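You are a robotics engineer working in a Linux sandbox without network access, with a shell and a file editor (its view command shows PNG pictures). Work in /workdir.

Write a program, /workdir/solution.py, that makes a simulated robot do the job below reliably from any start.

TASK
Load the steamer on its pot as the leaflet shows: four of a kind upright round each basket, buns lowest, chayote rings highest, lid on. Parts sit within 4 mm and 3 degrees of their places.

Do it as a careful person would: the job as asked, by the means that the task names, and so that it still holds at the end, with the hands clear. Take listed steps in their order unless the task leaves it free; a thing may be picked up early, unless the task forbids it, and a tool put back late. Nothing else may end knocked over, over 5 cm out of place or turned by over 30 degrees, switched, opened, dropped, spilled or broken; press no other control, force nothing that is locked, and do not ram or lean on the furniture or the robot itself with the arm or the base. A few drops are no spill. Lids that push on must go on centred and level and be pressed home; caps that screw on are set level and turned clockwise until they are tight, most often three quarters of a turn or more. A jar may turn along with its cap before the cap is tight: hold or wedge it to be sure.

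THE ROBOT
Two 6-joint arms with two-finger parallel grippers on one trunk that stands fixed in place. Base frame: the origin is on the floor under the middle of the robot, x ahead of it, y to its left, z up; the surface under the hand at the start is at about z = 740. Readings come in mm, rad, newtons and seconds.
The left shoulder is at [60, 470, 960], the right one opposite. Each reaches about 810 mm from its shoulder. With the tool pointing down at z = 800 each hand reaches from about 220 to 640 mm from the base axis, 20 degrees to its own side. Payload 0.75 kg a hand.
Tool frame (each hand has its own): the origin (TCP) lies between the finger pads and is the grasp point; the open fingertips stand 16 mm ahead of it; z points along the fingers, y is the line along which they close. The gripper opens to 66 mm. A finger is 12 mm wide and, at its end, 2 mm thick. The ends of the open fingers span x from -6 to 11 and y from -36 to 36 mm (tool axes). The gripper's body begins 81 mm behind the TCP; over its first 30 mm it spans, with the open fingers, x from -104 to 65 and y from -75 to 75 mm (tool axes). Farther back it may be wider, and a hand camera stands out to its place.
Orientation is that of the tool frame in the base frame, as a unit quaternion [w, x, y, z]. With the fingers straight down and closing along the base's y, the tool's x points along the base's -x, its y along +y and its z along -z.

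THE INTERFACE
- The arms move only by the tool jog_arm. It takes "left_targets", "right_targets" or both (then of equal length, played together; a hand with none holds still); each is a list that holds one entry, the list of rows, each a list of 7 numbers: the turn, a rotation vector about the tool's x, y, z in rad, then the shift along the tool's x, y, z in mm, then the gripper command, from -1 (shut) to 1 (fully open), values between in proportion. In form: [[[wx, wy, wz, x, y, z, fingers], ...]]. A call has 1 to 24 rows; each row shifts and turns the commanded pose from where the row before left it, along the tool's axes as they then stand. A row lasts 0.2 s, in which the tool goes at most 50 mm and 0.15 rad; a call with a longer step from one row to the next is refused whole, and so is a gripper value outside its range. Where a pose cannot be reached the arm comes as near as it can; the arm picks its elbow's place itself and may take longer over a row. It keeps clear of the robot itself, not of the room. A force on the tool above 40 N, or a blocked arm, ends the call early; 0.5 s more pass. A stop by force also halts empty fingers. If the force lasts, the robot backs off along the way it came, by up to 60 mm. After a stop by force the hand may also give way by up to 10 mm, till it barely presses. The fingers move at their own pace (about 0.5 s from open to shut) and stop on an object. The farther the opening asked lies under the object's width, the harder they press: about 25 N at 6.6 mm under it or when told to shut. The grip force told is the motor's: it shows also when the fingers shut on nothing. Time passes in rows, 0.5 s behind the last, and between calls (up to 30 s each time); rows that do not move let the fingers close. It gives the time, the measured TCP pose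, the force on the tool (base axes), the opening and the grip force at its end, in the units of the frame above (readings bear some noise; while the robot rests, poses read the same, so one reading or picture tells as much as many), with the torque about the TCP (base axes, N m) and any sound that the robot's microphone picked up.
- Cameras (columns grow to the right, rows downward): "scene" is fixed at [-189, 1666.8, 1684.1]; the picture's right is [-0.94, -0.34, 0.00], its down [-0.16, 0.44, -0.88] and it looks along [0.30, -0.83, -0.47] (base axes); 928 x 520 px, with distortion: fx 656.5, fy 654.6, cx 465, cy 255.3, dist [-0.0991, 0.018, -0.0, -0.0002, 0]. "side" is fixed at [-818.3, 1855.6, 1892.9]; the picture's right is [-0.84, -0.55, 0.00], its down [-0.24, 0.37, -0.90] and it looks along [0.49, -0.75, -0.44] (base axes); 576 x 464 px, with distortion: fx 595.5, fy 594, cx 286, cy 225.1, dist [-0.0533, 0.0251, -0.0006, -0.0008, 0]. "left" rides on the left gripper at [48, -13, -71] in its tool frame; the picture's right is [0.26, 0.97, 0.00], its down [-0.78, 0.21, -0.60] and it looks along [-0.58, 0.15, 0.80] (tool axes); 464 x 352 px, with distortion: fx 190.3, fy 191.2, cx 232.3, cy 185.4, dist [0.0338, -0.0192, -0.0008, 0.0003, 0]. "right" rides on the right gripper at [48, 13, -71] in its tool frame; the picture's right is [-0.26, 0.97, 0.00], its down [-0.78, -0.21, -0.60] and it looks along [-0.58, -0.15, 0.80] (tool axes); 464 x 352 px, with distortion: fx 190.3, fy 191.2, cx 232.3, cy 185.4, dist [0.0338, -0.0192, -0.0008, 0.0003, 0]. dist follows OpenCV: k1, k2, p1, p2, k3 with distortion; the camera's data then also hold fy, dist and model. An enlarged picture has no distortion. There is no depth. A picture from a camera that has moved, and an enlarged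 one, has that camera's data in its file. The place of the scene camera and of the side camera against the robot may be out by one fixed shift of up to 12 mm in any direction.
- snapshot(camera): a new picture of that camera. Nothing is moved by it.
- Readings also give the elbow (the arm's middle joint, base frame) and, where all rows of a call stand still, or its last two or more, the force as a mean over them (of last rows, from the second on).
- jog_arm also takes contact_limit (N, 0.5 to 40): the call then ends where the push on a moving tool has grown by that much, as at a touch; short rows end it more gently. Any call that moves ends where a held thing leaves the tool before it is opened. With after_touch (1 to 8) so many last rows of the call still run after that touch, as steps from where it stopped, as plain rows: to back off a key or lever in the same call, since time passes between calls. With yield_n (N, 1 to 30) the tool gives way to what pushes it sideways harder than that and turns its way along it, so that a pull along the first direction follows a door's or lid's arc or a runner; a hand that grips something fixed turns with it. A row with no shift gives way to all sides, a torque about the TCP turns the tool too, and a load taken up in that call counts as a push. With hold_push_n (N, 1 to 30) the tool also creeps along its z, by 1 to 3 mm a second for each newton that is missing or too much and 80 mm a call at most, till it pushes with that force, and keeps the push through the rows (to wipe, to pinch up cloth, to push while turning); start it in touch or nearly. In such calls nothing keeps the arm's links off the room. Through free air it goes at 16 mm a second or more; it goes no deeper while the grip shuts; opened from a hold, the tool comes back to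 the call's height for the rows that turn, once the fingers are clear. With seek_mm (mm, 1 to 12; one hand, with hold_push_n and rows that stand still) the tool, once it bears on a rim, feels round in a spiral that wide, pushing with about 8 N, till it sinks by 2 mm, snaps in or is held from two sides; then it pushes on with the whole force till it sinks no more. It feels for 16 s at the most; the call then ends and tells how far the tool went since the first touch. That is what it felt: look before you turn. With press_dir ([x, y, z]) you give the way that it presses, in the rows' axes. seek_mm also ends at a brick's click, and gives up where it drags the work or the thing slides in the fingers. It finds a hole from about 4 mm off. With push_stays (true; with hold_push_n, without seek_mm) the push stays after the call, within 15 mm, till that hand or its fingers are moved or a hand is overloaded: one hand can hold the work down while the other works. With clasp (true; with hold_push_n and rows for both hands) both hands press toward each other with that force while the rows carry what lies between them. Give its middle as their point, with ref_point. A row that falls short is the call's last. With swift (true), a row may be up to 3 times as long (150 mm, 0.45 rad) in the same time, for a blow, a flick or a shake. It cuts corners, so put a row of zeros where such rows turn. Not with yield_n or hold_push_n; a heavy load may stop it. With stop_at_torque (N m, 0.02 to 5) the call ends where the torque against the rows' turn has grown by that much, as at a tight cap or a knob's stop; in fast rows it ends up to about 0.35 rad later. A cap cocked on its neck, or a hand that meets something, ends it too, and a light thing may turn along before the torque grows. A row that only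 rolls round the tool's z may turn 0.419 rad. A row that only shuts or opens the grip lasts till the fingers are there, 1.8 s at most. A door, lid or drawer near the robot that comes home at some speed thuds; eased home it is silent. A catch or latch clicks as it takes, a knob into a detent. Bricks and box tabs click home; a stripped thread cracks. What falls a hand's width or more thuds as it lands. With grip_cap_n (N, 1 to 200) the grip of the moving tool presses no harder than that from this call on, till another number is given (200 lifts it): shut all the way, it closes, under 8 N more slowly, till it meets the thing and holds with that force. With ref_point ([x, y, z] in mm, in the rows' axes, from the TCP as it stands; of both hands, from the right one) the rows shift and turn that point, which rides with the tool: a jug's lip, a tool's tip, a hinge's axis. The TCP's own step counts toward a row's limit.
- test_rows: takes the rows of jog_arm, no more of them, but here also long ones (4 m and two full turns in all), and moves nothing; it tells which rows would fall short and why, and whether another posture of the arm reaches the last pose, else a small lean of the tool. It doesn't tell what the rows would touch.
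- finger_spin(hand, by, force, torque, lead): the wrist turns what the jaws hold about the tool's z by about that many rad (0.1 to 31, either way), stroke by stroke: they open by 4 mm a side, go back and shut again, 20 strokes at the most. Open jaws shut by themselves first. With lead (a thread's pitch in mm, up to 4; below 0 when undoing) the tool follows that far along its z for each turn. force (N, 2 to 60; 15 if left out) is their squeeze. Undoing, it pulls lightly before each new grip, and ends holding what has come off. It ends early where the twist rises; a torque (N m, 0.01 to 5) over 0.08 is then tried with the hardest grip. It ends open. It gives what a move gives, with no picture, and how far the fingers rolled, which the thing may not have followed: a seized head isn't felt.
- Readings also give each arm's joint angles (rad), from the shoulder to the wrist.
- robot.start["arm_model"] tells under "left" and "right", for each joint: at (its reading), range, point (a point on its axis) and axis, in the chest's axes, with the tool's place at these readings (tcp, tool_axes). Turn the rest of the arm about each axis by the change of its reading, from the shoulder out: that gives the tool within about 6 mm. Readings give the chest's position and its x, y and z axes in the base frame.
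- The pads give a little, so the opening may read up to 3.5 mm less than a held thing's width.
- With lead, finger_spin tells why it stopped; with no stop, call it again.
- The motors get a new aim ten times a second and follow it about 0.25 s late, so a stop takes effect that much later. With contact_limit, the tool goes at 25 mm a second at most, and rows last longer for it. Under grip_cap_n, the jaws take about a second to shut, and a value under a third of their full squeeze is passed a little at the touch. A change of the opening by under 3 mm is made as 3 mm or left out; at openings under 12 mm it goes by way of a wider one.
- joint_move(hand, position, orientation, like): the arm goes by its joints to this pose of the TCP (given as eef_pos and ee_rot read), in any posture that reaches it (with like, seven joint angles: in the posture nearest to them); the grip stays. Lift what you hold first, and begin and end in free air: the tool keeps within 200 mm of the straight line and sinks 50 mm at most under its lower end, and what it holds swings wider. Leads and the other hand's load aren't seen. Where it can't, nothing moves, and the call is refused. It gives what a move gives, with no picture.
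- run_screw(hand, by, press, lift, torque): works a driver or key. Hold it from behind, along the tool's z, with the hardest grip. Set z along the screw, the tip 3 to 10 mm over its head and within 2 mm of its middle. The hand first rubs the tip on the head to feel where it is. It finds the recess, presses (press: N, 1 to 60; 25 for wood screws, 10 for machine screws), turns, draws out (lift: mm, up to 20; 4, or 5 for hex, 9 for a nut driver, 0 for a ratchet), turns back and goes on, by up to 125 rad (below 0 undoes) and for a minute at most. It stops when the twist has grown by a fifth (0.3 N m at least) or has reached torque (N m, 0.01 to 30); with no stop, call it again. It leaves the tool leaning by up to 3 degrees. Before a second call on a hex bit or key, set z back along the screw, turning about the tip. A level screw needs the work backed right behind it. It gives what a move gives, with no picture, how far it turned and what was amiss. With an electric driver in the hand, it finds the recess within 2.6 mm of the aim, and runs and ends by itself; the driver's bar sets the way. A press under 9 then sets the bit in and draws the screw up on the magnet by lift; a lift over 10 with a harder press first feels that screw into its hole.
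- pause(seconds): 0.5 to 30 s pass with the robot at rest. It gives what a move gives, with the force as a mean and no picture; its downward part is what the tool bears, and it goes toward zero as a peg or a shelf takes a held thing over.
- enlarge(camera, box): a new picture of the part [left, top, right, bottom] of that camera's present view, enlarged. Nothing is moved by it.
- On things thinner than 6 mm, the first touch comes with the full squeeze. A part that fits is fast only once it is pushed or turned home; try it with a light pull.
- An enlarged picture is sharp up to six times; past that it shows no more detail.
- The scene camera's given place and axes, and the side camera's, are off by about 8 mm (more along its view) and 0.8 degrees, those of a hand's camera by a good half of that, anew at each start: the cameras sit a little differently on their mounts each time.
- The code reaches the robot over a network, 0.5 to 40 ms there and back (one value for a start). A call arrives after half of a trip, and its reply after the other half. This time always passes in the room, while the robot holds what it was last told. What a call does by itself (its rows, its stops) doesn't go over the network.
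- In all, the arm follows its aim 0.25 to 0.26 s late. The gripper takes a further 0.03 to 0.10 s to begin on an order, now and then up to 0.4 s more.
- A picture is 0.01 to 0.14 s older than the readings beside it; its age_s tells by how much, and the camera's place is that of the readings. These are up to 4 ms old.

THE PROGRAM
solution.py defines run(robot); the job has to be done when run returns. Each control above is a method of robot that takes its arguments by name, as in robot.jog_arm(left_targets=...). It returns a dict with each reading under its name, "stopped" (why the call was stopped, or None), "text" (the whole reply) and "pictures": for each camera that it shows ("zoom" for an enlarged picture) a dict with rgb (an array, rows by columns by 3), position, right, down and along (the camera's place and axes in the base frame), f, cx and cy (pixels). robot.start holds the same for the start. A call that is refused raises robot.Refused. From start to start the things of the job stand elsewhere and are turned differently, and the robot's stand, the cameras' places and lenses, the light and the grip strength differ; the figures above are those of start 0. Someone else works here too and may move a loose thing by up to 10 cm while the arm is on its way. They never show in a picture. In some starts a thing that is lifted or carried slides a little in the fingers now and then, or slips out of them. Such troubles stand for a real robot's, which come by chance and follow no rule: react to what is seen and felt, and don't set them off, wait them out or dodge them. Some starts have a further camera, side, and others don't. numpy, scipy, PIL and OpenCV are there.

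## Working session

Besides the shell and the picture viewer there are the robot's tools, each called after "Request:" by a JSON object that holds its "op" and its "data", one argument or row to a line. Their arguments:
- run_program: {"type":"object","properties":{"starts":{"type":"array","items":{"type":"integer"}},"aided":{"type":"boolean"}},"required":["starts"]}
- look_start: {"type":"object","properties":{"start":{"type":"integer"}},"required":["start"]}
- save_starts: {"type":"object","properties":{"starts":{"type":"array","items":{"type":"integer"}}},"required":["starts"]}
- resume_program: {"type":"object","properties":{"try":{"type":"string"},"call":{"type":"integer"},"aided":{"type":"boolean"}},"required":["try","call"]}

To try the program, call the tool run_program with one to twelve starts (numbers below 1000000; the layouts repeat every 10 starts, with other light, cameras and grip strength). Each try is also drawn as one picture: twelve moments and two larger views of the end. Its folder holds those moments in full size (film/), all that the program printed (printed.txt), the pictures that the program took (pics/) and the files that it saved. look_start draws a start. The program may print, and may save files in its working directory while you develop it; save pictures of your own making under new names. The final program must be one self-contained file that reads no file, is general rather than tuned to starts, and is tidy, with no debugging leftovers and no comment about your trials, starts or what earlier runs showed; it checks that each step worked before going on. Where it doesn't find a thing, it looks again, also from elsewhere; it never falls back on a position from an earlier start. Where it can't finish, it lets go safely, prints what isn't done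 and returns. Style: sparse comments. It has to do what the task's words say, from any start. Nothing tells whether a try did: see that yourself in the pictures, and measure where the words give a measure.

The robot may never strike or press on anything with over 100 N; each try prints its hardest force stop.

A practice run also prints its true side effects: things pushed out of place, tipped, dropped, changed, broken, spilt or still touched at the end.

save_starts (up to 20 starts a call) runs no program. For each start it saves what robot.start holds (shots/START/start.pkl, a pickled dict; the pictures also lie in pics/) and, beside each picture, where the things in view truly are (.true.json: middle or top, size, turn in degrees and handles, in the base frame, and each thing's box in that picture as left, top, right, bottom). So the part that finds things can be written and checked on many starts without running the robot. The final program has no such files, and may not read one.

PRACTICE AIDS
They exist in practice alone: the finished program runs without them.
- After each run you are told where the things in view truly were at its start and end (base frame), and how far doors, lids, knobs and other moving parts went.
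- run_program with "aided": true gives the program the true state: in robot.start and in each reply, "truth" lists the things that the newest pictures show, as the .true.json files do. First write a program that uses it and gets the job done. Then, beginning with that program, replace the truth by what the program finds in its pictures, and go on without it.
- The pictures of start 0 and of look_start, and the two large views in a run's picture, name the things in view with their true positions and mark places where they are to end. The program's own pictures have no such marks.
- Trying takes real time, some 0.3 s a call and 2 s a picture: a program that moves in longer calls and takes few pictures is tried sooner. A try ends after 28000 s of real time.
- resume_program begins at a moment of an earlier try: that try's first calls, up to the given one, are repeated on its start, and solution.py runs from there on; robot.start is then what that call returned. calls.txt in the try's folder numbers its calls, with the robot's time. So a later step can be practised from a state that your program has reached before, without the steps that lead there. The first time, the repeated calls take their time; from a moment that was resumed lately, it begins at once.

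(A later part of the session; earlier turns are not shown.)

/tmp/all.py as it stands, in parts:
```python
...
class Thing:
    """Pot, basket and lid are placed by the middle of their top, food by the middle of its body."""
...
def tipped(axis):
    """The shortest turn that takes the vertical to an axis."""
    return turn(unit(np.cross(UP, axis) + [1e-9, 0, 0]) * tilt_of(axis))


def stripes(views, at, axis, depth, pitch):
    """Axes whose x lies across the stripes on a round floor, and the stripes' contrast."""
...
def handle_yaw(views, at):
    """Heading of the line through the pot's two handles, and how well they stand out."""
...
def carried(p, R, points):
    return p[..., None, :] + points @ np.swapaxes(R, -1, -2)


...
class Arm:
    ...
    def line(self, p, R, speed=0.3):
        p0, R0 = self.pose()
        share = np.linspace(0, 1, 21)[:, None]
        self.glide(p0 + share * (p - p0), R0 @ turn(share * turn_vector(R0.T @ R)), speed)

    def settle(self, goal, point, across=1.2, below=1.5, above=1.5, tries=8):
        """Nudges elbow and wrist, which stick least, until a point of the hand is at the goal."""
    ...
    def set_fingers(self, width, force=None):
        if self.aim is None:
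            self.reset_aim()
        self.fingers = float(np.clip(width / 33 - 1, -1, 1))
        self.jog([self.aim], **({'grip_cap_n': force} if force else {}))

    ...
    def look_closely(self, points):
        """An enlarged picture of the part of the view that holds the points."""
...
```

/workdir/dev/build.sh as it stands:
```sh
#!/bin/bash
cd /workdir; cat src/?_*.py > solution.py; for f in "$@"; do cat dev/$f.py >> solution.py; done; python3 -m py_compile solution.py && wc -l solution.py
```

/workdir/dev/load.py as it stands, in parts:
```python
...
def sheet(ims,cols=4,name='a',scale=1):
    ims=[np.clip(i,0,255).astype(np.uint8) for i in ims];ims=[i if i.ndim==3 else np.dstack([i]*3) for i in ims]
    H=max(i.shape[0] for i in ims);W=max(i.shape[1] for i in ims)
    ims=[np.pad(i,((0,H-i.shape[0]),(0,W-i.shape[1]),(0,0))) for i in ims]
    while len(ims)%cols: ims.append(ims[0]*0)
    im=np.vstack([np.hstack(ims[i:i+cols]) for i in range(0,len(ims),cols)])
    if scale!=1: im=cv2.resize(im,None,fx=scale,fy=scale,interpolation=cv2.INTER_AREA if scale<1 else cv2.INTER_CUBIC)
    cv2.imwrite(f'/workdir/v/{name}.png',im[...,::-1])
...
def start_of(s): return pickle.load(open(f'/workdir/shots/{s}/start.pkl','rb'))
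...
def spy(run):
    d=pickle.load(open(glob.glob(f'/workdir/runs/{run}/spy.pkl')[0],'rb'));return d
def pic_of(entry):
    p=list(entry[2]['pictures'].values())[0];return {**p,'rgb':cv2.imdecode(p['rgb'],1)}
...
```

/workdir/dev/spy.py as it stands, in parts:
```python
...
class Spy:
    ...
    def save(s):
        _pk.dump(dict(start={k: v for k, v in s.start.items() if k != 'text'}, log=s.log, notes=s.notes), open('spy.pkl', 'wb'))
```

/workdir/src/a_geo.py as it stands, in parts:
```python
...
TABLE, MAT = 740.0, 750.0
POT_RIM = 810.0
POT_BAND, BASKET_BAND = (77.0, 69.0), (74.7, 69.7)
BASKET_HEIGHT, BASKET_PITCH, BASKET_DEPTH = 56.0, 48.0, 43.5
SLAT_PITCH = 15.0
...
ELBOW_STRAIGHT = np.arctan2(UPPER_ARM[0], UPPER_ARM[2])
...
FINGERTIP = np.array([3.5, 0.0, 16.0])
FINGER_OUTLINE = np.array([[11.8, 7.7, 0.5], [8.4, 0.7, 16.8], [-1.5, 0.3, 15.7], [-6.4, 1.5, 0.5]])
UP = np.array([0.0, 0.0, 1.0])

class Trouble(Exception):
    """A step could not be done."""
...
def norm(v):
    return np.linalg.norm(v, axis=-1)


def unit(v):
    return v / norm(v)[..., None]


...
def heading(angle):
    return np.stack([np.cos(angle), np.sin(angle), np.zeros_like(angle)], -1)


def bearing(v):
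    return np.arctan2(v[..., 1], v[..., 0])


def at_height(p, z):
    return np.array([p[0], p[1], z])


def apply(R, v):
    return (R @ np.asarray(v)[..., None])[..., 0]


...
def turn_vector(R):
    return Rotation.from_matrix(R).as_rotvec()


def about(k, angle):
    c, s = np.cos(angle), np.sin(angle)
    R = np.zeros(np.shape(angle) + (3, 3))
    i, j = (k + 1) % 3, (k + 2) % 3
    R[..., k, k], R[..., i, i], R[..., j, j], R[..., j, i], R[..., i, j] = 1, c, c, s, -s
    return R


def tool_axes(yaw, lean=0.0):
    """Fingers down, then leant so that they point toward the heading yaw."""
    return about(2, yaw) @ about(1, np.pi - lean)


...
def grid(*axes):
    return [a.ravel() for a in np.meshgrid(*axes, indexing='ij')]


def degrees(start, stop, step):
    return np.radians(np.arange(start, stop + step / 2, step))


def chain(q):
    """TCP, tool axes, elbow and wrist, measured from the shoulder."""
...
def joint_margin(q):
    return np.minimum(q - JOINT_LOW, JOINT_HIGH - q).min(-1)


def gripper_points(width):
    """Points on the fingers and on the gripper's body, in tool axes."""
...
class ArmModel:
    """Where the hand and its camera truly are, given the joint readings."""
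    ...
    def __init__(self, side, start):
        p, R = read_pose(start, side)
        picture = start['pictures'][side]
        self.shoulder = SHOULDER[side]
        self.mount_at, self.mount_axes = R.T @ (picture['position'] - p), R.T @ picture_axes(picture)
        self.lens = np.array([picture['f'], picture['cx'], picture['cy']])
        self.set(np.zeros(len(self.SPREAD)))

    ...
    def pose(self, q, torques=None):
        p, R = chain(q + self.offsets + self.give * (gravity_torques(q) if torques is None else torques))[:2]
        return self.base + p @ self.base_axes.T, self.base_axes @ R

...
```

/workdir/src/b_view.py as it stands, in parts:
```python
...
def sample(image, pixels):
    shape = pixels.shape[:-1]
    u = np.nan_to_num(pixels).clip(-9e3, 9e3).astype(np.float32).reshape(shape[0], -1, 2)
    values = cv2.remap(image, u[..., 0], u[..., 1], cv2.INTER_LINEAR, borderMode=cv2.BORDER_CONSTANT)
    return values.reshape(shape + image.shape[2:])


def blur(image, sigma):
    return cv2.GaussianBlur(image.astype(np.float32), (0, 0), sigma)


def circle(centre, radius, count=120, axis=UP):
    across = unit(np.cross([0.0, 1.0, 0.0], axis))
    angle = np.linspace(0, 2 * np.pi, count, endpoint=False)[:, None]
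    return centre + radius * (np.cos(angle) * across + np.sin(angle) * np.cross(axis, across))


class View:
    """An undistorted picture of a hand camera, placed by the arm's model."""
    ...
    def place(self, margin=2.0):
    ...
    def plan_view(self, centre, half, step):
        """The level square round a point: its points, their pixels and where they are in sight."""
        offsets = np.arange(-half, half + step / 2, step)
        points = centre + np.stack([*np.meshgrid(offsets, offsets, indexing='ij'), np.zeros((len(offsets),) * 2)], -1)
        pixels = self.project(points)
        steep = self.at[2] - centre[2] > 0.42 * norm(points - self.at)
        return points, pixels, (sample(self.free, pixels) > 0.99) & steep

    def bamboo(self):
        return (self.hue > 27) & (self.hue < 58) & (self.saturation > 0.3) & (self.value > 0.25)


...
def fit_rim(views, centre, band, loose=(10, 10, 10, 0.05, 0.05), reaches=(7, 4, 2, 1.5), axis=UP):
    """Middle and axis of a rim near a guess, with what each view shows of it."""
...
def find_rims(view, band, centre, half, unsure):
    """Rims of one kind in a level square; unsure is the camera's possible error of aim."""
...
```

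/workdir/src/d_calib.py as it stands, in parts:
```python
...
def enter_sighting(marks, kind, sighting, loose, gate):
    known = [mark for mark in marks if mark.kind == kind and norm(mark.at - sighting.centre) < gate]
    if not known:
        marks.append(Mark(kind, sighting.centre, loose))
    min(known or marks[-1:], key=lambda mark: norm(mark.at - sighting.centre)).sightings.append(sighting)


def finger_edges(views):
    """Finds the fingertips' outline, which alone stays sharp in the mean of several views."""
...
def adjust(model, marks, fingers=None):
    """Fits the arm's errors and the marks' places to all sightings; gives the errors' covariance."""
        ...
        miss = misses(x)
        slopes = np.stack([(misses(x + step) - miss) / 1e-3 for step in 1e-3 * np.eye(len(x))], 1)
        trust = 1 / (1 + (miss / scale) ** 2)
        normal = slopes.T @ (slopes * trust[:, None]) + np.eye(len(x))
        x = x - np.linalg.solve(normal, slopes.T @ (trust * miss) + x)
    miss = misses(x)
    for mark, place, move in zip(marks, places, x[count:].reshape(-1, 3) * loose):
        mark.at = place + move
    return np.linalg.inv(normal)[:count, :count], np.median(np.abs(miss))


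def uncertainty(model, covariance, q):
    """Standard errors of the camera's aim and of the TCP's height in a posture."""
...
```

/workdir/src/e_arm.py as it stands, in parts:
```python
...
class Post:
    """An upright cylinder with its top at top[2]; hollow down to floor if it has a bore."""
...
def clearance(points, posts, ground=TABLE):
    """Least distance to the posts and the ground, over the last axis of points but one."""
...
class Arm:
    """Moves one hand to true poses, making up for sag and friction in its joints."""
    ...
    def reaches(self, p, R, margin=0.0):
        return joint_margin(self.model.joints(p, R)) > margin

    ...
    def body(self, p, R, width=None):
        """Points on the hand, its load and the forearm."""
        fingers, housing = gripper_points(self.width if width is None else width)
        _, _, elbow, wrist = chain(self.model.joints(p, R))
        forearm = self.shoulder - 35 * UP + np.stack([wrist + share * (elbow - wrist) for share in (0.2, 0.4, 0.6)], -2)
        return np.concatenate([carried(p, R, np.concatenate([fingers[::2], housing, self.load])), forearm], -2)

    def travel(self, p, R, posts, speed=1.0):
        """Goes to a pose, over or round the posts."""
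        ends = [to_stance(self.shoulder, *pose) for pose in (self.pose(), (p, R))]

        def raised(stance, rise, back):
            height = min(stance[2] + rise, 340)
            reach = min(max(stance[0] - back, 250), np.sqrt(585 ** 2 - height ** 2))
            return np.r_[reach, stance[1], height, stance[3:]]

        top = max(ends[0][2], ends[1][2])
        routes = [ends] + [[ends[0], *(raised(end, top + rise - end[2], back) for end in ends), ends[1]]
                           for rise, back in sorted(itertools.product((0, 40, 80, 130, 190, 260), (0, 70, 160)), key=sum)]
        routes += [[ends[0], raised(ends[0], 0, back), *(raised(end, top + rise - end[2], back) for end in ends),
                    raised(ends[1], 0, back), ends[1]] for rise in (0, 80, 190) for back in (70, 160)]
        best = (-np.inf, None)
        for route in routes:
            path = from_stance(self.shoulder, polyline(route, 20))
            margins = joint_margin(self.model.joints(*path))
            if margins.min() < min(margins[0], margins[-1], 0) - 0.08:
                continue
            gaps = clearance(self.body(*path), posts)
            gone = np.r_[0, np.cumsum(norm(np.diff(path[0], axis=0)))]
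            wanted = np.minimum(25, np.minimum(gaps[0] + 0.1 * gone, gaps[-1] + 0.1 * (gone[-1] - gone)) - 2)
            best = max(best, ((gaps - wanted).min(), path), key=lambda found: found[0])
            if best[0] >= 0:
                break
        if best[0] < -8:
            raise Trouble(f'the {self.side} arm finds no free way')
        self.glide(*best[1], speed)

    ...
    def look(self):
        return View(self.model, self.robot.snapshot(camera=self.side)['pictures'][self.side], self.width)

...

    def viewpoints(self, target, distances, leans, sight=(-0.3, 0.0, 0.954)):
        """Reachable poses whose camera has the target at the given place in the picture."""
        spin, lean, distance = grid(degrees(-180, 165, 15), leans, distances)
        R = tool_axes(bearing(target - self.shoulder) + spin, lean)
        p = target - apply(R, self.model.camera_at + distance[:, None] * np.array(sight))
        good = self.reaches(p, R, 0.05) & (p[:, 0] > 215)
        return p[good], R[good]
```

```bash
cd /workdir; python3 - <<'E'
s=open('src/e_arm.py').read()
i=s.index("    def viewpoints(")
s=s[:i]+'''    def viewpoints(self, target, distances, leans, posts):
        """Free poses that show the target above the fingers, with the camera's place in each."""
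        spin, lean, distance = grid(degrees(-180, 165, 15), leans, distances)
        R = tool_axes(bearing(target - self.shoulder) + spin, lean)
        eye = target - distance[:, None] * (R @ LINE_OF_SIGHT)
        p = eye - R @ self.model.camera_at
        good = self.reaches(p, R, 0.05) & (p[:, 0] > 215) & (self.model.joints(p, R)[:, 4] < 1.85)
        p, R, eye = p[good], R[good], eye[good]
        free = clearance(self.body(p, R), posts) > 30
        return p[free], R[free], eye[free]

    def effort(self, p, R):
        return norm((self.model.joints(p, R) - self.q) * [2, 2, 1.5, 1, 1, 0.6])
'''
open('src/e_arm.py','w').write(s)
s=open('src/a_geo.py').read()
s=s.replace("UP = np.array","LINE_OF_SIGHT = np.array([-0.26, 0.0, 0.966])\nUP = np.array")
open('src/a_geo.py','w').write(s)
E
cat > src/f_scene.py <<'E'


# ---------------------------------------------------------------- the table and what is on it

def posts_of(thing):
    if thing.kind == 'pot':
        return [Post(thing.at, 78)] + [Post(thing.at + side * 82 * thing.axes[:, 0] - 12 * UP, 31) for side in (-1, 1)]
    if thing.kind == 'basket':
        return [Post(thing.at + 75 * thing.tilt * UP, 76)]
    if thing.kind == 'lid':
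        return [Post(thing.at + 75 * thing.tilt * UP, 76), Post(thing.at + 22 * UP, 13)]
    return [Post(thing.at + 17 * UP, 19)]


def spread_out(joints, count):
    """Indices of postures that differ widely, in an order with short steps."""
    joints = joints * [2, 2, 1.5, 1.5, 1.5, 0.6]
    chosen = [norm(joints - joints.mean(0)).argmin()]
    while len(chosen) < count:
        chosen.append(norm(joints[:, None] - joints[chosen]).min(1).argmax())
    tour = [chosen.pop(0)]
    while chosen:
        tour.append(chosen.pop(norm(joints[chosen] - joints[tour[-1]]).argmin()))
    return tour


def steepness(view, point):
    return unit(view.at - point)[2]


def baskets_in(view, centre, half):
    found = []
    for sighting in find_rims(view, BASKET_BAND, centre, half, 0):
        axes, contrast = stripes([view], sighting.centre, sighting.axis, BASKET_DEPTH, SLAT_PITCH)
        if contrast > 0.035:
            found.append((Thing('basket', sighting.centre, axes), sighting))
    return found


class Scene:
    """Keeps track of the things, and finds them with the hand cameras."""

    def __init__(self, robot):
        self.robot = robot
        self.left, self.right = Arm(robot, 'left'), Arm(robot, 'right')
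        self.stack, self.loose = [], []
        self.leaflet = Post(np.array([850.0, 50.0, 1000.0]), 150)
        self.unexplored = [Post(np.array([500.0, 0.0, TABLE + 85]), 900)]

    def posts(self, *but):
        things = [thing for thing in self.stack + self.loose if thing not in but]
        return [self.leaflet] + self.unexplored + [post for thing in things for post in posts_of(thing)]

    def other(self, arm):
        return self.left if arm is self.right else self.right

    def park(self, arm):
        side = np.sign(arm.shoulder[1])
        p = arm.shoulder + [300, -20 * side, 70]
        if norm(arm.pose()[0] - p) > 30:
            arm.travel(p, tool_axes(0.0), self.posts())

    def move(self, arm, p, R, *but, speed=1.0):
        """Takes an arm to a pose, after getting the other one out of the way."""
        other = self.other(arm)
        if arm.gap_to(other, p, R) < 90 and not len(other.load):
            self.park(other)
        arm.travel(p, R, self.posts(*but), speed)

    def aim_at(self, arm, target, distance, elevation=1.4, away_from=None):
        """Brings the camera to about that distance and elevation, if asked to another side than it saw."""
        p, R, eye = arm.viewpoints(target, distance * np.array([1, 1.15, 1.35, 1.6, 2]), degrees(-40, 55, 5), self.posts())
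        if not len(p):
            raise Trouble(f'the {arm.side} camera cannot be brought to look at {target.round()}')
        ways = unit(eye - target)
        cost = (0.25 * arm.effort(p, R) + 3 * np.log(norm(eye - target) / distance) + 3 * np.abs(np.arcsin(ways[:, 2]) - elevation)
                + 3 * (clearance(target + (eye - target)[:, None] * np.linspace(0.25, 1, 8)[:, None], self.posts()) < 12))
        for seen_from in away_from or []:
            cost += 4 * np.clip(ways @ unit(seen_from - target) - 0.6, 0, 1)
        if len(self.other(arm).load):
            cost += 10 * (arm.gap_to(self.other(arm), p, R) < 70)
        self.move(arm, p[cost.argmin()], R[cost.argmin()])

    def tour(self, arm, target, distances, count):
        p, R, _ = arm.viewpoints(target, distances, degrees(-30, 30, 10), self.posts())
        for i in spread_out(arm.model.joints(p, R), count) if len(p) else []:
            self.move(arm, p[i], R[i])
            yield arm.look()

    def calibrate_on_pot(self, arm, views, guess):
        """Looks at the pot in many postures; gives its marks, of which the last shows where it stands."""
        marks, covariance = [], np.eye(len(ArmModel.SPREAD))

        def take_in(view):
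            unsure = min(2 * uncertainty(arm.model, covariance, view.q)[0], 0.08)
            view.place(2 + 30 * unsure)
            for sighting in find_rims(view, POT_BAND, guess, 300, unsure):
                if steepness(view, sighting.centre) > 0.5:
                    enter_sighting(marks, 'pot', sighting, (100, 100, 0.01), 12 + 900 * unsure)
            return adjust(arm.model, marks) if marks else covariance

        covariance = take_in(views[0])
        for shift in (0, 130, -130):
            if not marks:
                self.aim_at(arm, guess + [0, shift, 0], 280)
                views.append(arm.look())
                covariance = take_in(views[-1])
        if not marks:
            raise Trouble('the pot was not found')
        if not self.stack:
            self.leaflet = Post(at_height(marks[-1].at + [330, 0, 0], 1000), 150)
        for view in self.tour(arm, marks[-1].at, (185, 230, 290), 8):
            views.append(view)
            covariance = take_in(view)
        for mark in marks:
            mark.sightings = []
        for view in views:
            covariance = take_in(view)
        marks = sorted((mark for mark in marks if len(mark.sightings) > 1), key=lambda mark: views.index(mark.sightings[-1].view))
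        if not marks:
            raise Trouble('the pot was not seen well enough')
        return marks

    def finish_calibration(self, arm, views, marks):
        views[0].place()
        adjust(arm.model, marks, finger_edges(views))
        for view in views:
            view.place()

    def note_pot(self, mark):
        views = [sighting.view for sighting in mark.sightings if steepness(sighting.view, mark.at) > 0.6]
        self.stack = [Thing('pot', mark.at, about(2, handle_yaw(views, mark.at)[0]))]

    def survey_left(self):
        arm = self.left
        self.park(self.right)
        views = [View(arm.model, self.robot.start['pictures']['left'], arm.width)]
        marks = self.calibrate_on_pot(arm, views, np.array([480.0, 60.0, POT_RIM]))
        pot, middle = marks[-1], np.array([470.0, marks[-1].at[1] + 330, MAT + BASKET_HEIGHT])
        for view in views:
            view.place()
        for view in itertools.chain(views[:], self.tour(arm, middle, (250, 300, 350), 6)):
            if view not in views:
                views.append(view)
            for basket, sighting in baskets_in(view, middle, 330):
                if steepness(view, basket.at) > 0.55:
                    self.note(basket, 70)
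                    if basket.tilt < 0.045:
                        enter_sighting(marks, 'basket', sighting, (100, 100, 4), 20)
            adjust(arm.model, marks)
        self.finish_calibration(arm, views, marks)
        self.note_pot(pot)
        return views

    def survey_right(self):
        arm, pot = self.right, self.stack[0]
        self.park(self.left)
        views = [View(arm.model, self.robot.start['pictures']['right'], arm.width)]
        marks = self.calibrate_on_pot(arm, views, pot.at)
        if norm(marks[-1].at - pot.at) < 35:
            marks[-1].at, marks[-1].loose = pot.at, (0.3, 0.3, 0.01)
        views += self.tour(arm, np.array([450.0, pot.at[1] - 330, MAT]), (300, 350), 5)
        self.finish_calibration(arm, views, marks)
        self.note_pot(marks[-1])
        return views

    def note(self, thing, gate):
        """Enters a loose thing, or moves the one known near there."""
        known = [other for other in self.loose if other.kind == thing.kind and norm((other.at - thing.at)[:2]) < gate]
        if not known:
            self.loose.append(thing)
            return thing
        known = min(known, key=lambda other: norm(other.at - thing.at))
        known.at, known.axes = thing.at, thing.axes
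        return known
E
python3 - <<'E'
s=open('/workdir/src/d_calib.py').read()
s=s.replace("return np.linalg.inv(normal)[:count, :count], np.median(np.abs(miss))","return np.linalg.inv(normal)[:count, :count]")
open('/workdir/src/d_calib.py','w').write(s)
s=open('/workdir/src/e_arm.py').read()
s=s.replace('''    def travel(self''','''    def gap_to(self, other, p, R):
        """Least distance of this hand, in a pose, from the other hand where that is."""
        return norm(self.body(p, R)[..., ::4, None, :] - other.body(*other.pose())[::4]).min((-1, -2))

    def travel(self''')
open('/workdir/src/e_arm.py','w').write(s)
E
```

```text
(no output)
```

```bash
cd /workdir; cat > src/g_ware.py <<'E'


# ---------------------------------------------------------------- grips

@dataclass
class Grip:
    """The hand's pose in the axes of the thing it holds; several poses along a first axis."""
    p: np.ndarray
    R: np.ndarray

    def __getitem__(self, which):
        return Grip(self.p[which], self.R[which])

    def hand(self, at, axes):
        return at + apply(axes, self.p), axes @ self.R

    def thing(self, kind, p, R):
        return Thing(kind, p - R @ self.R.T @ self.p, R @ self.R.T)

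    @staticmethod
    def between(thing, p, R):
        return Grip((p - thing.at) @ thing.axes, thing.axes.T @ R)


def wall_grips(radius):
    around, flip, lean = grid(degrees(0, 350, 10), (-1, 1), degrees(-30, 30, 10))
    R = tool_axes(around + flip * np.pi / 2, lean)
    return Grip(radius * heading(around) - 22 * UP - R @ FINGERTIP, R)


def ease(arm, p, R, width, posts, own, rise):
    """Rates poses by the room round the hand and by how well the arm reaches them."""
    q = arm.model.joints(p, R)
    good = (joint_margin(q) > 0.03) & (joint_margin(arm.model.joints(p + rise * UP, R)) > -0.05) & (p[..., 0] > 200)
    rating = np.full(good.shape, -99.0)
    if good.any():
        p, R, q = p[good], R[good], q[good]
        posts = [post for post in posts if norm((p - post.top)[:, :2]).min() < post.radius + 220]
        fingers, housing = gripper_points(width)
        room = np.minimum(clearance(carried(p, R, fingers), posts), clearance(carried(p, R, housing), posts + own) - 6)
        rating[good] = (np.minimum(room, 5) + 0.05 * np.minimum(room, 20) - 8 * (0.65 + ELBOW_STRAIGHT - q[:, 2]).clip(0)
                        - 1.2 * np.arccos(-R[:, 2, 2].clip(-1, 1)))
    return rating


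# ---------------------------------------------------------------- stacking

def rim_in(view, thing, loose=(10, 10, 10, 0.05, 0.05), reaches=(7, 4, 2, 1.5), least=35):
    band = POT_BAND if thing.kind == 'pot' else BASKET_BAND
    fit = fit_rim([view], thing.at, band, loose, reaches, thing.axes[:, 2])
    if fit and fit[2][0].share > 0.6 and len(fit[2][0].rays) > least:
        at, axis, _ = fit
        axes = tipped(axis) @ tipped(thing.axes[:, 2]).T @ thing.axes
        if thing.kind == 'basket':
            across, contrast = stripes([view], at, axis, BASKET_DEPTH, SLAT_PITCH)
            if contrast > 0.03:
                axes = across @ about(2, np.pi * (across[:, 0] @ axes[:, 0] < 0))
        return Thing(thing.kind, at, axes)


class Stacker(Scene):

    def measure(self, arm, thing):
        view = arm.look_closely(circle(thing.at, 95))
        seen = rim_in(view, thing)
        self.log('measure', arm.side, thing, seen)
        if seen:
            thing.at, thing.axes = seen.at, seen.axes
        return seen

    def stack_basket(self):
        arm, eye, below = self.left, self.right, self.stack[-1]
        basket = min((thing for thing in self.loose if thing.kind == 'basket'), key=lambda thing: thing.at[0])
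        self.aim_at(arm, basket.at, 200)
        if not self.measure(arm, basket):
            raise Trouble('basket lost')
        grips = wall_grips(72.2)
        place = below.at + BASKET_PITCH * UP
        options = [about(2, self.stack[0].yaw + half) for half in (0, np.pi)]
        taking = ease(arm, *grips.hand(basket.at, basket.axes), 22, self.posts(basket), posts_of(basket), 70)
        setting = [ease(arm, *grips.hand(place, axes), 22, self.posts(basket), [Post(place, 76)], 35) for axes in options]
        which, index = np.unravel_index((np.minimum(taking, setting) + 0.2 * (taking + setting)).argmax(), (2, len(taking)))
        grip, axes = grips[index], options[which]
        self.log('plan', taking[index], setting[which][index], grip)
        p, R = grip.hand(basket.at, basket.axes)
        arm.set_fingers(22, 200)
        self.move(arm, p + 45 * UP, R)
        self.log('hover', rim_in(arm.look(), basket, (5, 5, 1, 0.005, 0.005), least=10))
        arm.line(p + 5 * UP, R)
        arm.settle(p + R @ FINGERTIP, FINGERTIP, 1.5, 3, 3)
        arm.set_fingers(0)
        grip = Grip.between(basket, *arm.pose())
        self.log('shut', arm.width)
        arm.load = (np.concatenate([circle(basket.at - h * UP, 76, 12) for h in (0, 56)]) - p) @ R
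        arm.line(p + 70 * UP, R)
        arm.look()
        self.aim_at(eye, below.at + 30 * UP, 250, 0.85)
        self.measure(eye, below)
        place = below.at + BASKET_PITCH * UP
        p, R = grip.hand(place + 30 * UP, axes)
        arm.travel(p, R, self.posts(basket), 0.7)
        for height in (30, 12, 0):
            p, R = grip.hand(place + height * UP, axes)
            arm.line(p, R, 0.2)
            if height == 12:
                self.log('settle', arm.settle(place + height * UP, -grip.R.T @ grip.p, 0.8, 1.5, 2))
            held = grip.thing('basket', *arm.pose())
            if self.measure(eye, held):
                grip = Grip.between(held, *arm.pose())
            self.log('at', height, held.at - place, np.degrees(turn_vector(held.axes @ axes.T)), arm.reply['left_ft_force'])
        arm.set_fingers(22)
        arm.load = np.zeros((0, 3))
        p, R = arm.pose()
        arm.line(p + 40 * UP, R)
        self.measure(eye, held)
        self.log('done', held.at - place, np.degrees(turn_vector(held.axes @ axes.T)))
        self.loose.remove(basket)
        self.stack.append(held)
E
cat > dev/exp3.py <<'E'

def log(self, *a):
    import copy
    self.robot.notes.append((len(self.robot.log), *copy.deepcopy(a)))
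    if a[0] not in ('measure', 'plan', 'hover'): print(*a)
Scene.log = log

def run(robot):
    robot = Spy(robot)
    try: go(robot)
    finally: robot.save()

def go(robot):
    s = Stacker(robot)
    s.survey_left(); s.survey_right(); s.unexplored = [Post(np.array([450., s.stack[0].at[1] - 400, 790]), 300)]
    s.log('cal', [a.model.errors for a in (s.left, s.right)], s.stack, s.loose) if 0 else robot.notes.append((len(robot.log), 'cal', s.left.model, s.right.model))
    print([(t.kind, t.at, round(np.degrees(t.yaw), 1)) for t in s.stack + s.loose], robot.t)
    for i in range(3): s.stack_basket()
    a = s.left; st = []
    s.aim_at(a, np.array([600, s.stack[0].at[1] + 430, 770.]), 300); v = a.look()
    P, px, seen = v.plan_view(np.array([550, 450, 770.]), 280, 3.); r = np.hypot(*np.mgrid[-30:31, -30:31]) * 3
    sc = fftconvolve(sample(v.bamboo().astype(np.float32), px) * seen, (r < 72) / (r < 72).sum(), 'same'); c = P.reshape(-1, 3)[sc.argmax()]
    seen_from = []
    for el in (1.4, .9, .6):
        s.aim_at(a, c, 200, el, seen_from); s.log('lid', c); seen_from.append(a.look_closely(circle(c, 100)).at)
    a = s.right
    for t in [t for t in robot.start['truth'] if 'small' not in t['name']]:
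        c = np.array(t['centre']); seen_from = []
        for el in (.8, .8):
            s.aim_at(a, c, 160, el, seen_from); robot.notes.append((len(robot.log), 'food', t)); seen_from.append(a.look_closely(c + 45 * np.vstack([np.eye(3), -np.eye(3)])).at)
    print(robot.t)
E
dev/build.sh spy exp3
```

```text
1145 solution.py
```

Request:
{"op": "run_program", "data": {
  "starts": [3,4,7,9],
  "aided": true
}}

```text
start 3: the program crashed; ended at 108 s after 57 calls; force stops 0; side effects: none; picture: runs/012_start3/film.png
truly, at the start (base frame, mm): small steamer pot middle [554.0, 121.0, 775.0], turned -88.0 degrees; small bamboo basket middle [441.0, 363.0, 778.0], turned -93.0 degrees; white bun middle [430.0, -171.0, 765.0], turned 2.0 degrees; white bun middle [494.0, -362.0, 755.0], turned 121.0 degrees; white bun middle [381.0, -310.0, 765.0], turned -86.0 degrees; white bun middle [437.0, -60.0, 765.0], turned 100.0 degrees; small bamboo basket middle [607.0, 355.0, 778.0], turned -68.0 degrees; yellow pork dumpling middle [334.0, -154.0, 755.0], turned -93.0 degrees; yellow pork dumpling middle [675.0, -93.0, 766.0], turned 75.0 degrees; yellow pork dumpling middle [574.0, -257.0, 766.0], turned 137.0 degrees; yellow pork dumpling middle [397.0, -1.0, 756.0], turned -97.0 degrees; small bamboo basket middle [438.0, 597.0, 778.0], turned 177.0 degrees; stuffed chayote ring middle [511.0, -282.0, 763.0], turned -133.0 degrees; stuffed chayote ring middle [528.0, -182.0, 763.0], turned -102.0 degrees; stuffed chayote ring middle [686.0, -199.0, 763.0], turned 76.0 degrees; stuffed chayote ring middle [644.0, -301.0, 763.0], turned 155.0 degrees
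truly, at the end (base frame, mm): small steamer pot middle [554.0, 121.0, 775.0], turned -88.0 degrees; small bamboo basket middle [441.0, 363.0, 778.0], turned -93.0 degrees; white bun middle [430.0, -171.0, 765.0], turned 2.0 degrees; white bun middle [494.0, -362.0, 755.0], turned 121.0 degrees; white bun middle [381.0, -310.0, 765.0], turned -86.0 degrees; white bun middle [437.0, -60.0, 765.0], turned 100.0 degrees; small bamboo basket middle [607.0, 355.0, 778.0], turned -68.0 degrees; yellow pork dumpling middle [334.0, -154.0, 755.0], turned -93.0 degrees; yellow pork dumpling middle [675.0, -93.0, 766.0], turned 75.0 degrees; yellow pork dumpling middle [574.0, -257.0, 766.0], turned 137.0 degrees; yellow pork dumpling middle [397.0, -1.0, 756.0], turned -97.0 degrees; small bamboo basket middle [438.0, 597.0, 778.0], turned 177.0 degrees; stuffed chayote ring middle [511.0, -282.0, 763.0], turned -133.0 degrees; stuffed chayote ring middle [528.0, -182.0, 763.0], turned -102.0 degrees; stuffed chayote ring middle [686.0, -199.0, 763.0], turned 76.0 degrees; stuffed chayote ring middle [644.0, -301.0, 763.0], turned 155.0 degrees
Traceback (most recent call last):
  File "solution.py", line 1124, in run
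    try: go(robot)
         ~~^^^^^^^
  File "solution.py", line 1129, in go
    s.survey_left(); s.survey_right(); s.unexplored = [Post(np.array([450., s.stack[0].at[1] - 400, 790]), 300)]
                     ~~~~~~~~~~~~~~^^
  File "solution.py", line 959, in survey_right
    marks = self.calibrate_on_pot(arm, views, pot.at)
  File "solution.py", line 918, in calibrate_on_pot
    covariance = take_in(view)
  File "solution.py", line 900, in take_in
    return adjust(arm.model, marks) if marks else covariance
           ~~~~~~^^^^^^^^^^^^^^^^^^
  File "solution.py", line 511, in adjust
    torques = gravity_torques(q)
  File "solution.py", line 124, in gravity_torques
    _, R, elbow, wrist = chain(q)
                         ~~~~~^^^
  File "solution.py", line 102, in chain
    upper = about(2, q[..., 0]) @ about(1, q[..., 1])
                     ~^^^^^^^^
IndexError: index 0 is out of bounds for axis 0 with size 0

start 4: the program crashed; ended at 113 s after 58 calls; force stops 0; side effects: none; picture: runs/012_start4/film.png
truly, at the start (base frame, mm): small steamer pot middle [481.0, 135.0, 775.0], turned 76.0 degrees; small bamboo basket middle [351.0, 384.0, 778.0], turned -92.0 degrees; white bun middle [292.0, -116.0, 765.0], turned 166.0 degrees; white bun middle [281.0, -46.0, 765.0], turned -158.0 degrees; white bun middle [323.0, -175.0, 765.0], turned 37.0 degrees; white bun middle [630.0, -95.0, 753.0], turned 115.0 degrees; small bamboo basket middle [517.0, 379.0, 778.0], turned -67.0 degrees; yellow pork dumpling middle [447.0, -21.0, 766.0], turned 92.0 degrees; yellow pork dumpling middle [284.0, -252.0, 766.0], turned 152.0 degrees; yellow pork dumpling middle [497.0, -375.0, 755.0], turned -174.0 degrees; yellow pork dumpling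 middle [523.0, -165.0, 766.0], turned 77.0 degrees; small bamboo basket middle [356.0, 550.0, 778.0], turned -42.0 degrees; stuffed chayote ring middle [420.0, -105.0, 763.0], turned 104.0 degrees; stuffed chayote ring middle [355.0, -291.0, 763.0], turned -93.0 degrees; stuffed chayote ring middle [610.0, -216.0, 753.0], turned 74.0 degrees; stuffed chayote ring middle [425.0, -176.0, 763.0], turned 172.0 degrees
truly, at the end (base frame, mm): small steamer pot middle [481.0, 135.0, 775.0], turned 76.0 degrees; small bamboo basket middle [351.0, 384.0, 778.0], turned -92.0 degrees; white bun middle [292.0, -116.0, 765.0], turned 166.0 degrees; white bun middle [281.0, -46.0, 765.0], turned -158.0 degrees; white bun middle [323.0, -175.0, 765.0], turned 37.0 degrees; white bun middle [630.0, -95.0, 753.0], turned 115.0 degrees; small bamboo basket middle [517.0, 379.0, 778.0], turned -67.0 degrees; yellow pork dumpling middle [447.0, -21.0, 766.0], turned 92.0 degrees; yellow pork dumpling middle [284.0, -252.0, 766.0], turned 152.0 degrees; yellow pork dumpling middle [497.0, -375.0, 755.0], turned -174.0 degrees; yellow pork dumpling middle [523.0, -165.0, 766.0], turned 77.0 degrees; small bamboo basket middle [356.0, 550.0, 778.0], turned -42.0 degrees; stuffed chayote ring middle [420.0, -105.0, 763.0], turned 104.0 degrees; stuffed chayote ring middle [355.0, -291.0, 763.0], turned -93.0 degrees; stuffed chayote ring middle [610.0, -216.0, 753.0], turned 74.0 degrees; stuffed chayote ring middle [425.0, -176.0, 763.0], turned 172.0 degrees
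Traceback (most recent call last):
  File "solution.py", line 1124, in run
    try: go(robot)
         ~~^^^^^^^
  File "solution.py", line 1129, in go
    s.survey_left(); s.survey_right(); s.unexplored = [Post(np.array([450., s.stack[0].at[1] - 400, 790]), 300)]
                     ~~~~~~~~~~~~~~^^
  File "solution.py", line 959, in survey_right
    marks = self.calibrate_on_pot(arm, views, pot.at)
  File "solution.py", line 918, in calibrate_on_pot
    covariance = take_in(view)
  File "solution.py", line 900, in take_in
    return adjust(arm.model, marks) if marks else covariance
           ~~~~~~^^^^^^^^^^^^^^^^^^
  File "solution.py", line 511, in adjust
    torques = gravity_torques(q)
  File "solution.py", line 124, in gravity_torques
    _, R, elbow, wrist = chain(q)
                         ~~~~~^^^
  File "solution.py", line 102, in chain
    upper = about(2, q[..., 0]) @ about(1, q[..., 1])
                     ~^^^^^^^^
IndexError: index 0 is out of bounds for axis 0 with size 0

start 7: the program crashed; ended at 136 s after 61 calls; force stops 0; side effects: none; picture: runs/012_start7/film.png
truly, at the start (base frame, mm): small steamer pot middle [389.0, 103.0, 775.0], turned -6.0 degrees; small bamboo basket middle [351.0, 358.0, 778.0], turned -94.0 degrees; white bun middle [313.0, -24.0, 765.0], turned -179.0 degrees; white bun middle [586.0, -45.0, 765.0], turned -167.0 degrees; white bun middle [375.0, -388.0, 753.0], turned -63.0 degrees; white bun middle [254.0, -181.0, 755.0], turned -139.0 degrees; small bamboo basket middle [516.0, 346.0, 778.0], turned -69.0 degrees; yellow pork dumpling middle [367.0, -173.0, 766.0], turned 28.0 degrees; yellow pork dumpling middle [420.0, -81.0, 766.0], turned 126.0 degrees; yellow pork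 dumpling middle [633.0, -152.0, 755.0], turned 85.0 degrees; yellow pork dumpling middle [432.0, -326.0, 766.0], turned -92.0 degrees; small bamboo basket middle [363.0, 523.0, 778.0], turned -44.0 degrees; stuffed chayote ring middle [299.0, -108.0, 763.0], turned 33.0 degrees; stuffed chayote ring middle [234.0, -344.0, 757.0], turned -94.0 degrees; stuffed chayote ring middle [462.0, -216.0, 763.0], turned -20.0 degrees; stuffed chayote ring middle [571.0, -328.0, 763.0], turned -31.0 degrees
truly, at the end (base frame, mm): small steamer pot middle [389.0, 103.0, 775.0], turned -6.0 degrees; small bamboo basket middle [351.0, 358.0, 778.0], turned -94.0 degrees; white bun middle [313.0, -24.0, 765.0], turned -179.0 degrees; white bun middle [586.0, -45.0, 765.0], turned -167.0 degrees; white bun middle [375.0, -388.0, 753.0], turned -63.0 degrees; white bun middle [254.0, -181.0, 755.0], turned -139.0 degrees; small bamboo basket middle [516.0, 346.0, 778.0], turned -69.0 degrees; yellow pork dumpling middle [367.0, -173.0, 766.0], turned 28.0 degrees; yellow pork dumpling middle [420.0, -81.0, 766.0], turned 126.0 degrees; yellow pork dumpling middle [633.0, -152.0, 755.0], turned 85.0 degrees; yellow pork dumpling middle [432.0, -326.0, 766.0], turned -92.0 degrees; small bamboo basket middle [363.0, 523.0, 778.0], turned -44.0 degrees; stuffed chayote ring middle [299.0, -108.0, 763.0], turned 33.0 degrees; stuffed chayote ring middle [234.0, -344.0, 757.0], turned -94.0 degrees; stuffed chayote ring middle [462.0, -216.0, 763.0], turned -20.0 degrees; stuffed chayote ring middle [571.0, -328.0, 763.0], turned -31.0 degrees
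Traceback (most recent call last):
  File "solution.py", line 1124, in run
    try: go(robot)
         ~~^^^^^^^
  File "solution.py", line 1129, in go
    s.survey_left(); s.survey_right(); s.unexplored = [Post(np.array([450., s.stack[0].at[1] - 400, 790]), 300)]
                     ~~~~~~~~~~~~~~^^
  File "solution.py", line 959, in survey_right
    marks = self.calibrate_on_pot(arm, views, pot.at)
  File "solution.py", line 918, in calibrate_on_pot
    covariance = take_in(view)
  File "solution.py", line 900, in take_in
    return adjust(arm.model, marks) if marks else covariance
           ~~~~~~^^^^^^^^^^^^^^^^^^
  File "solution.py", line 511, in adjust
    torques = gravity_torques(q)
  File "solution.py", line 124, in gravity_torques
    _, R, elbow, wrist = chain(q)
                         ~~~~~^^^
  File "solution.py", line 102, in chain
    upper = about(2, q[..., 0]) @ about(1, q[..., 1])
                     ~^^^^^^^^
IndexError: index 0 is out of bounds for axis 0 with size 0

start 9: the program crashed; ended at 94 s after 44 calls; force stops 0; side effects: none; picture: runs/012_start9/film.png
truly, at the start (base frame, mm): small steamer pot middle [481.0, -34.0, 775.0], turned 9.0 degrees; small bamboo basket middle [381.0, 214.0, 778.0], turned -93.0 degrees; white bun middle [292.0, -443.0, 759.0], turned 94.0 degrees; white bun middle [505.0, -493.0, 765.0], turned 9.0 degrees; white bun middle [402.0, -239.0, 765.0], turned 96.0 degrees; white bun middle [402.0, -483.0, 765.0], turned 174.0 degrees; small bamboo basket middle [547.0, 206.0, 778.0], turned -68.0 degrees; yellow pork dumpling middle [638.0, -251.0, 766.0], turned -70.0 degrees; yellow pork dumpling middle [668.0, -442.0, 755.0], turned -88.0 degrees; yellow pork dumpling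 middle [341.0, -503.0, 756.0], turned 160.0 degrees; yellow pork dumpling middle [489.0, -411.0, 766.0], turned -168.0 degrees; small bamboo basket middle [356.0, 455.0, 775.0], turned 3.0 degrees; stuffed chayote ring middle [652.0, -312.0, 759.0], turned 108.0 degrees; stuffed chayote ring middle [553.0, -261.0, 763.0], turned -93.0 degrees; stuffed chayote ring middle [419.0, -342.0, 763.0], turned -103.0 degrees; stuffed chayote ring middle [589.0, -495.0, 763.0], turned -177.0 degrees
truly, at the end (base frame, mm): small steamer pot middle [481.0, -34.0, 775.0], turned 9.0 degrees; small bamboo basket middle [381.0, 214.0, 778.0], turned -93.0 degrees; white bun middle [292.0, -443.0, 759.0], turned 94.0 degrees; white bun middle [505.0, -493.0, 765.0], turned 9.0 degrees; white bun middle [402.0, -239.0, 765.0], turned 96.0 degrees; white bun middle [402.0, -483.0, 765.0], turned 174.0 degrees; small bamboo basket middle [547.0, 206.0, 778.0], turned -68.0 degrees; yellow pork dumpling middle [638.0, -251.0, 766.0], turned -70.0 degrees; yellow pork dumpling middle [668.0, -442.0, 755.0], turned -88.0 degrees; yellow pork dumpling middle [341.0, -503.0, 756.0], turned 160.0 degrees; yellow pork dumpling middle [489.0, -411.0, 766.0], turned -168.0 degrees; small bamboo basket middle [356.0, 455.0, 775.0], turned 3.0 degrees; stuffed chayote ring middle [652.0, -312.0, 759.0], turned 108.0 degrees; stuffed chayote ring middle [553.0, -261.0, 763.0], turned -93.0 degrees; stuffed chayote ring middle [419.0, -342.0, 763.0], turned -103.0 degrees; stuffed chayote ring middle [589.0, -495.0, 763.0], turned -177.0 degrees
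Traceback (most recent call last):
  File "solution.py", line 1124, in run
    try: go(robot)
         ~~^^^^^^^
  File "solution.py", line 1129, in go
    s.survey_left(); s.survey_right(); s.unexplored = [Post(np.array([450., s.stack[0].at[1] - 400, 790]), 300)]
                     ~~~~~~~~~~~~~~^^
  File "solution.py", line 959, in survey_right
    marks = self.calibrate_on_pot(arm, views, pot.at)
  File "solution.py", line 909, in calibrate_on_pot
    raise Trouble('the pot was not found')
<run_path>.Trouble: the pot was not found
```

```bash
cd /workdir; cat >> dev/load.py <<'E'
class Replay:
    """Feeds a logged try back to the program; raises End where the log is used up or the calls differ."""
    class Refused(Exception): pass
    class End(BaseException): pass
    def __init__(s,run): s.d=spy(run);s.start=s.d['start'];s.n=0;s.notes=[];s.t=0
    @property
    def log(s): return range(s.n)
    def __getattr__(s,name):
        def call(**k):
            if s.n>=len(s.d['log']) or s.d['log'][s.n][0]!=name: raise Replay.End(f'{s.n} {name}')
            r=s.d['log'][s.n][2];s.n+=1
            if isinstance(r,str): raise s.Refused(r)
            return {**r,'pictures':{c:{**p,'rgb':cv2.imdecode(p['rgb'],1)} for c,p in r['pictures'].items()}}
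        return call
def pics(d,side=None): return [(n,pic_of(e)) for n,e in enumerate(d['log']) if e[0] in('snapshot','enlarge') and side in(None,e[1]['camera'])]
E
cat > /tmp/u12.py <<'E'
exec(open('/workdir/dev/load.py').read())
ims=[]
for s in (9,3):
    d=spy(f'012_start{s}');m=ArmModel('right',d['start'])
    for n,p in pics(d,'right')[:3]:
        v=View(m,p,66);v.place(4.4);f=find_rims(v,POT_BAND,np.array([481,-34,810.]),300,.08);print(s,n,[(g.centre,g.share,steepness(v,g.centre)) for g in f]);ims.append(v.rgb)
sheet(ims,3,scale=.8)
E
python3 /tmp/u12.py; ls runs/012_start9 runs/012_start3
```

```text
9 39 []
9 41 []
9 43 []
3 39 [(array([555.28, 133.35, 810.  ]), np.float64(0.9310344827586207), np.float64(0.9123375297401368))]
3 42 [(array([561.06, 131.5 , 810.  ]), np.float64(0.7333333333333333), np.float64(0.6885283665463645))]
3 44 [(array([561.13, 131.03, 810.  ]), np.float64(0.9333333333333333), np.float64(0.6788514992431781))]
runs/012_start3:
calls.txt
film
film.png
pics
printed.txt
solution.py
spy.pkl

runs/012_start9:
calls.txt
film
film.png
pics
printed.txt
solution.py
spy.pkl
```

View /workdir/v/a.png

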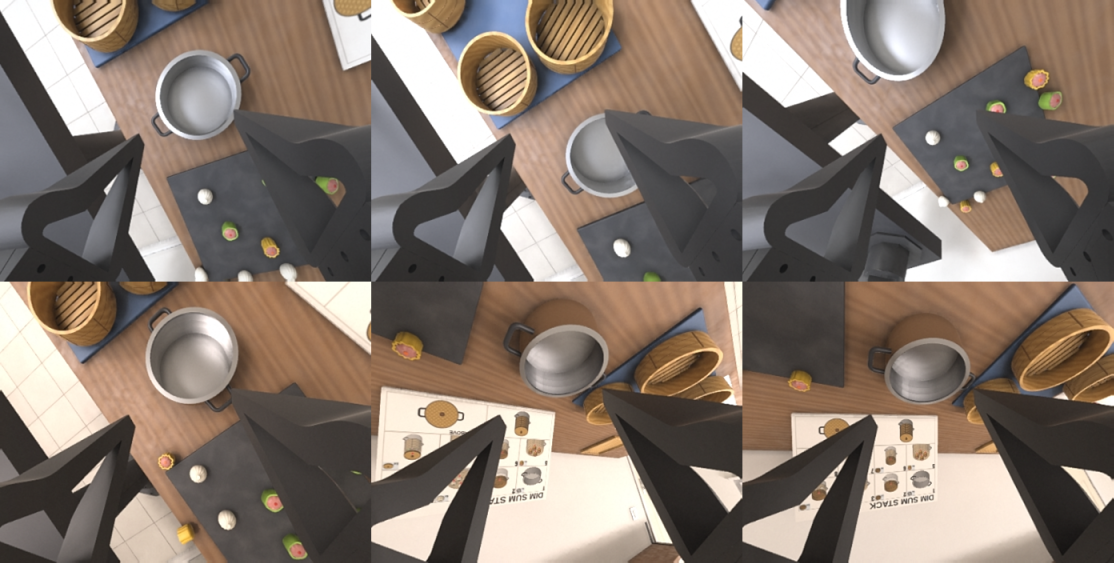

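```bash
cd /workdir; cat > /tmp/u13.py <<'E'
exec(open('/workdir/dev/load.py').read())
ims=[]
for s in range(20):
    st=start_of(s);v=View(ArmModel('right',st),st['pictures']['right'],66);ims.append(v.rgb[:230])
sheet(ims,4,scale=.7)
def ab(c): c=np.asarray(c,float)+4;return np.stack([np.log(c[...,0]/c[...,1]),np.log(c[...,1]/c[...,2])],-1)
for s in range(20):
    st=start_of(s);o=''
    for h in('left','right'):
        v=View(ArmModel(h,st),st['pictures'][h],66);v.place(-1.5);raw=st['pictures'][h]['rgb']
        f=v.rgb[(v.free==0)&v.inside];f=f[(f.max(1)<110)&(f.max(1)>25)];fc=np.median(ab(f),0);o+=' | fing%s'%fc
        T=json.load(open(f'shots/{s}/pics/000_{h}.true.json'))['things']
        if h=='right':
            c=[]
            for t in T:
                if 'bun' in t['name']:
                    b=t['box'] if 'box' in t else t['pixels'];x,y=int((b[0]+b[2])/2),int((b[1]+b[3])/2);c.append(raw[y-1:y+2,x-1:x+2].reshape(-1,3).mean(0))
            c=np.array([k for k in c if k.min()>90]);o+=' bun%s'%(np.median(ab(c),0) if len(c) else '')
        v.place(4);A=ab(blur(v.rgb,1));w=A[(v.free>0)&(A[...,0]-fc[0]>.12)&(A[...,1]-fc[1]<.5)];o+=' wood%s%s'%(np.percentile(w[:,0]-fc[0],[15,85]),np.percentile(w[:,1]-fc[1],[15,85]))
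    print(s,o)
E
python3 /tmp/u13.py
```

```text
Traceback (most recent call last):
  File "/tmp/u13.py", line 17, in <module>
    b=t['box'] if 'box' in t else t['pixels'];x,y=int((b[0]+b[2])/2),int((b[1]+b[3])/2);c.append(raw[y-1:y+2,x-1:x+2].reshape(-1,3).mean(0))
                                  ~^^^^^^^^^^
KeyError: 'pixels'
```

View /workdir/v/a.png

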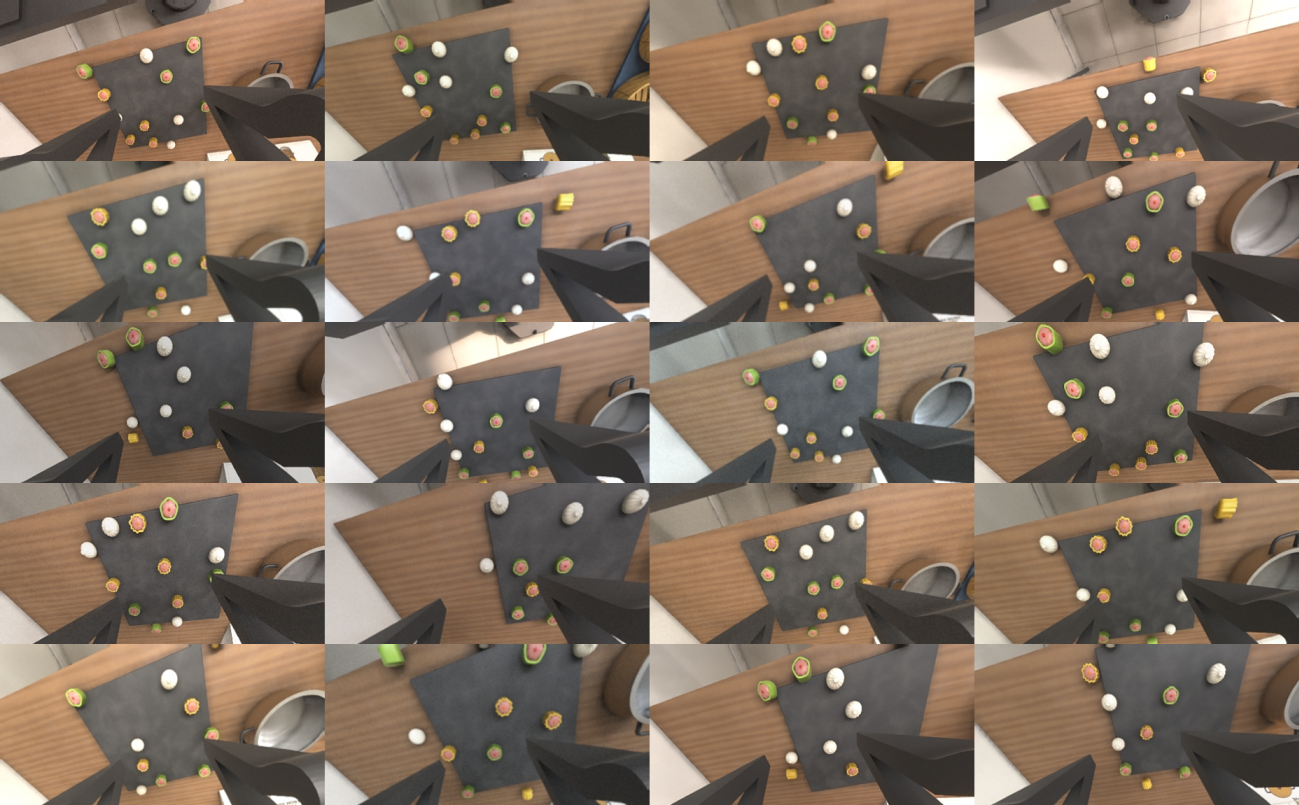

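```bash
cd /workdir; python3 -c "
import json;print(json.load(open('shots/0/pics/000_right.true.json'))['things'][0])"; sed -i "s/b=t\['box'\] if 'box' in t else t\['pixels'\]/b=[v for k,v in t.items() if 'box' in k][0]/" /tmp/u13.py; python3 /tmp/u13.py
```

```text
{'name': 'small steamer pot', 'centre': [466.0, 77.0, 775.0], 'size': [213.0, 154.0, 70.0], 'yaw': -11.0, 'tilt': 0, 'foot_top_z': [740.0, 810.0], 'box': [332, 85, 422, 125]}Traceback (most recent call last):
  File "/tmp/u13.py", line 17, in <module>
    b=[v for k,v in t.items() if 'box' in k][0];x,y=int((b[0]+b[2])/2),int((b[1]+b[3])/2);c.append(raw[y-1:y+2,x-1:x+2].reshape(-1,3).mean(0))
      ~~~~~~~~~~~~~~~~~~~~~~~~~~~~~~~~~~~~~~^^^
IndexError: list index out of range
```

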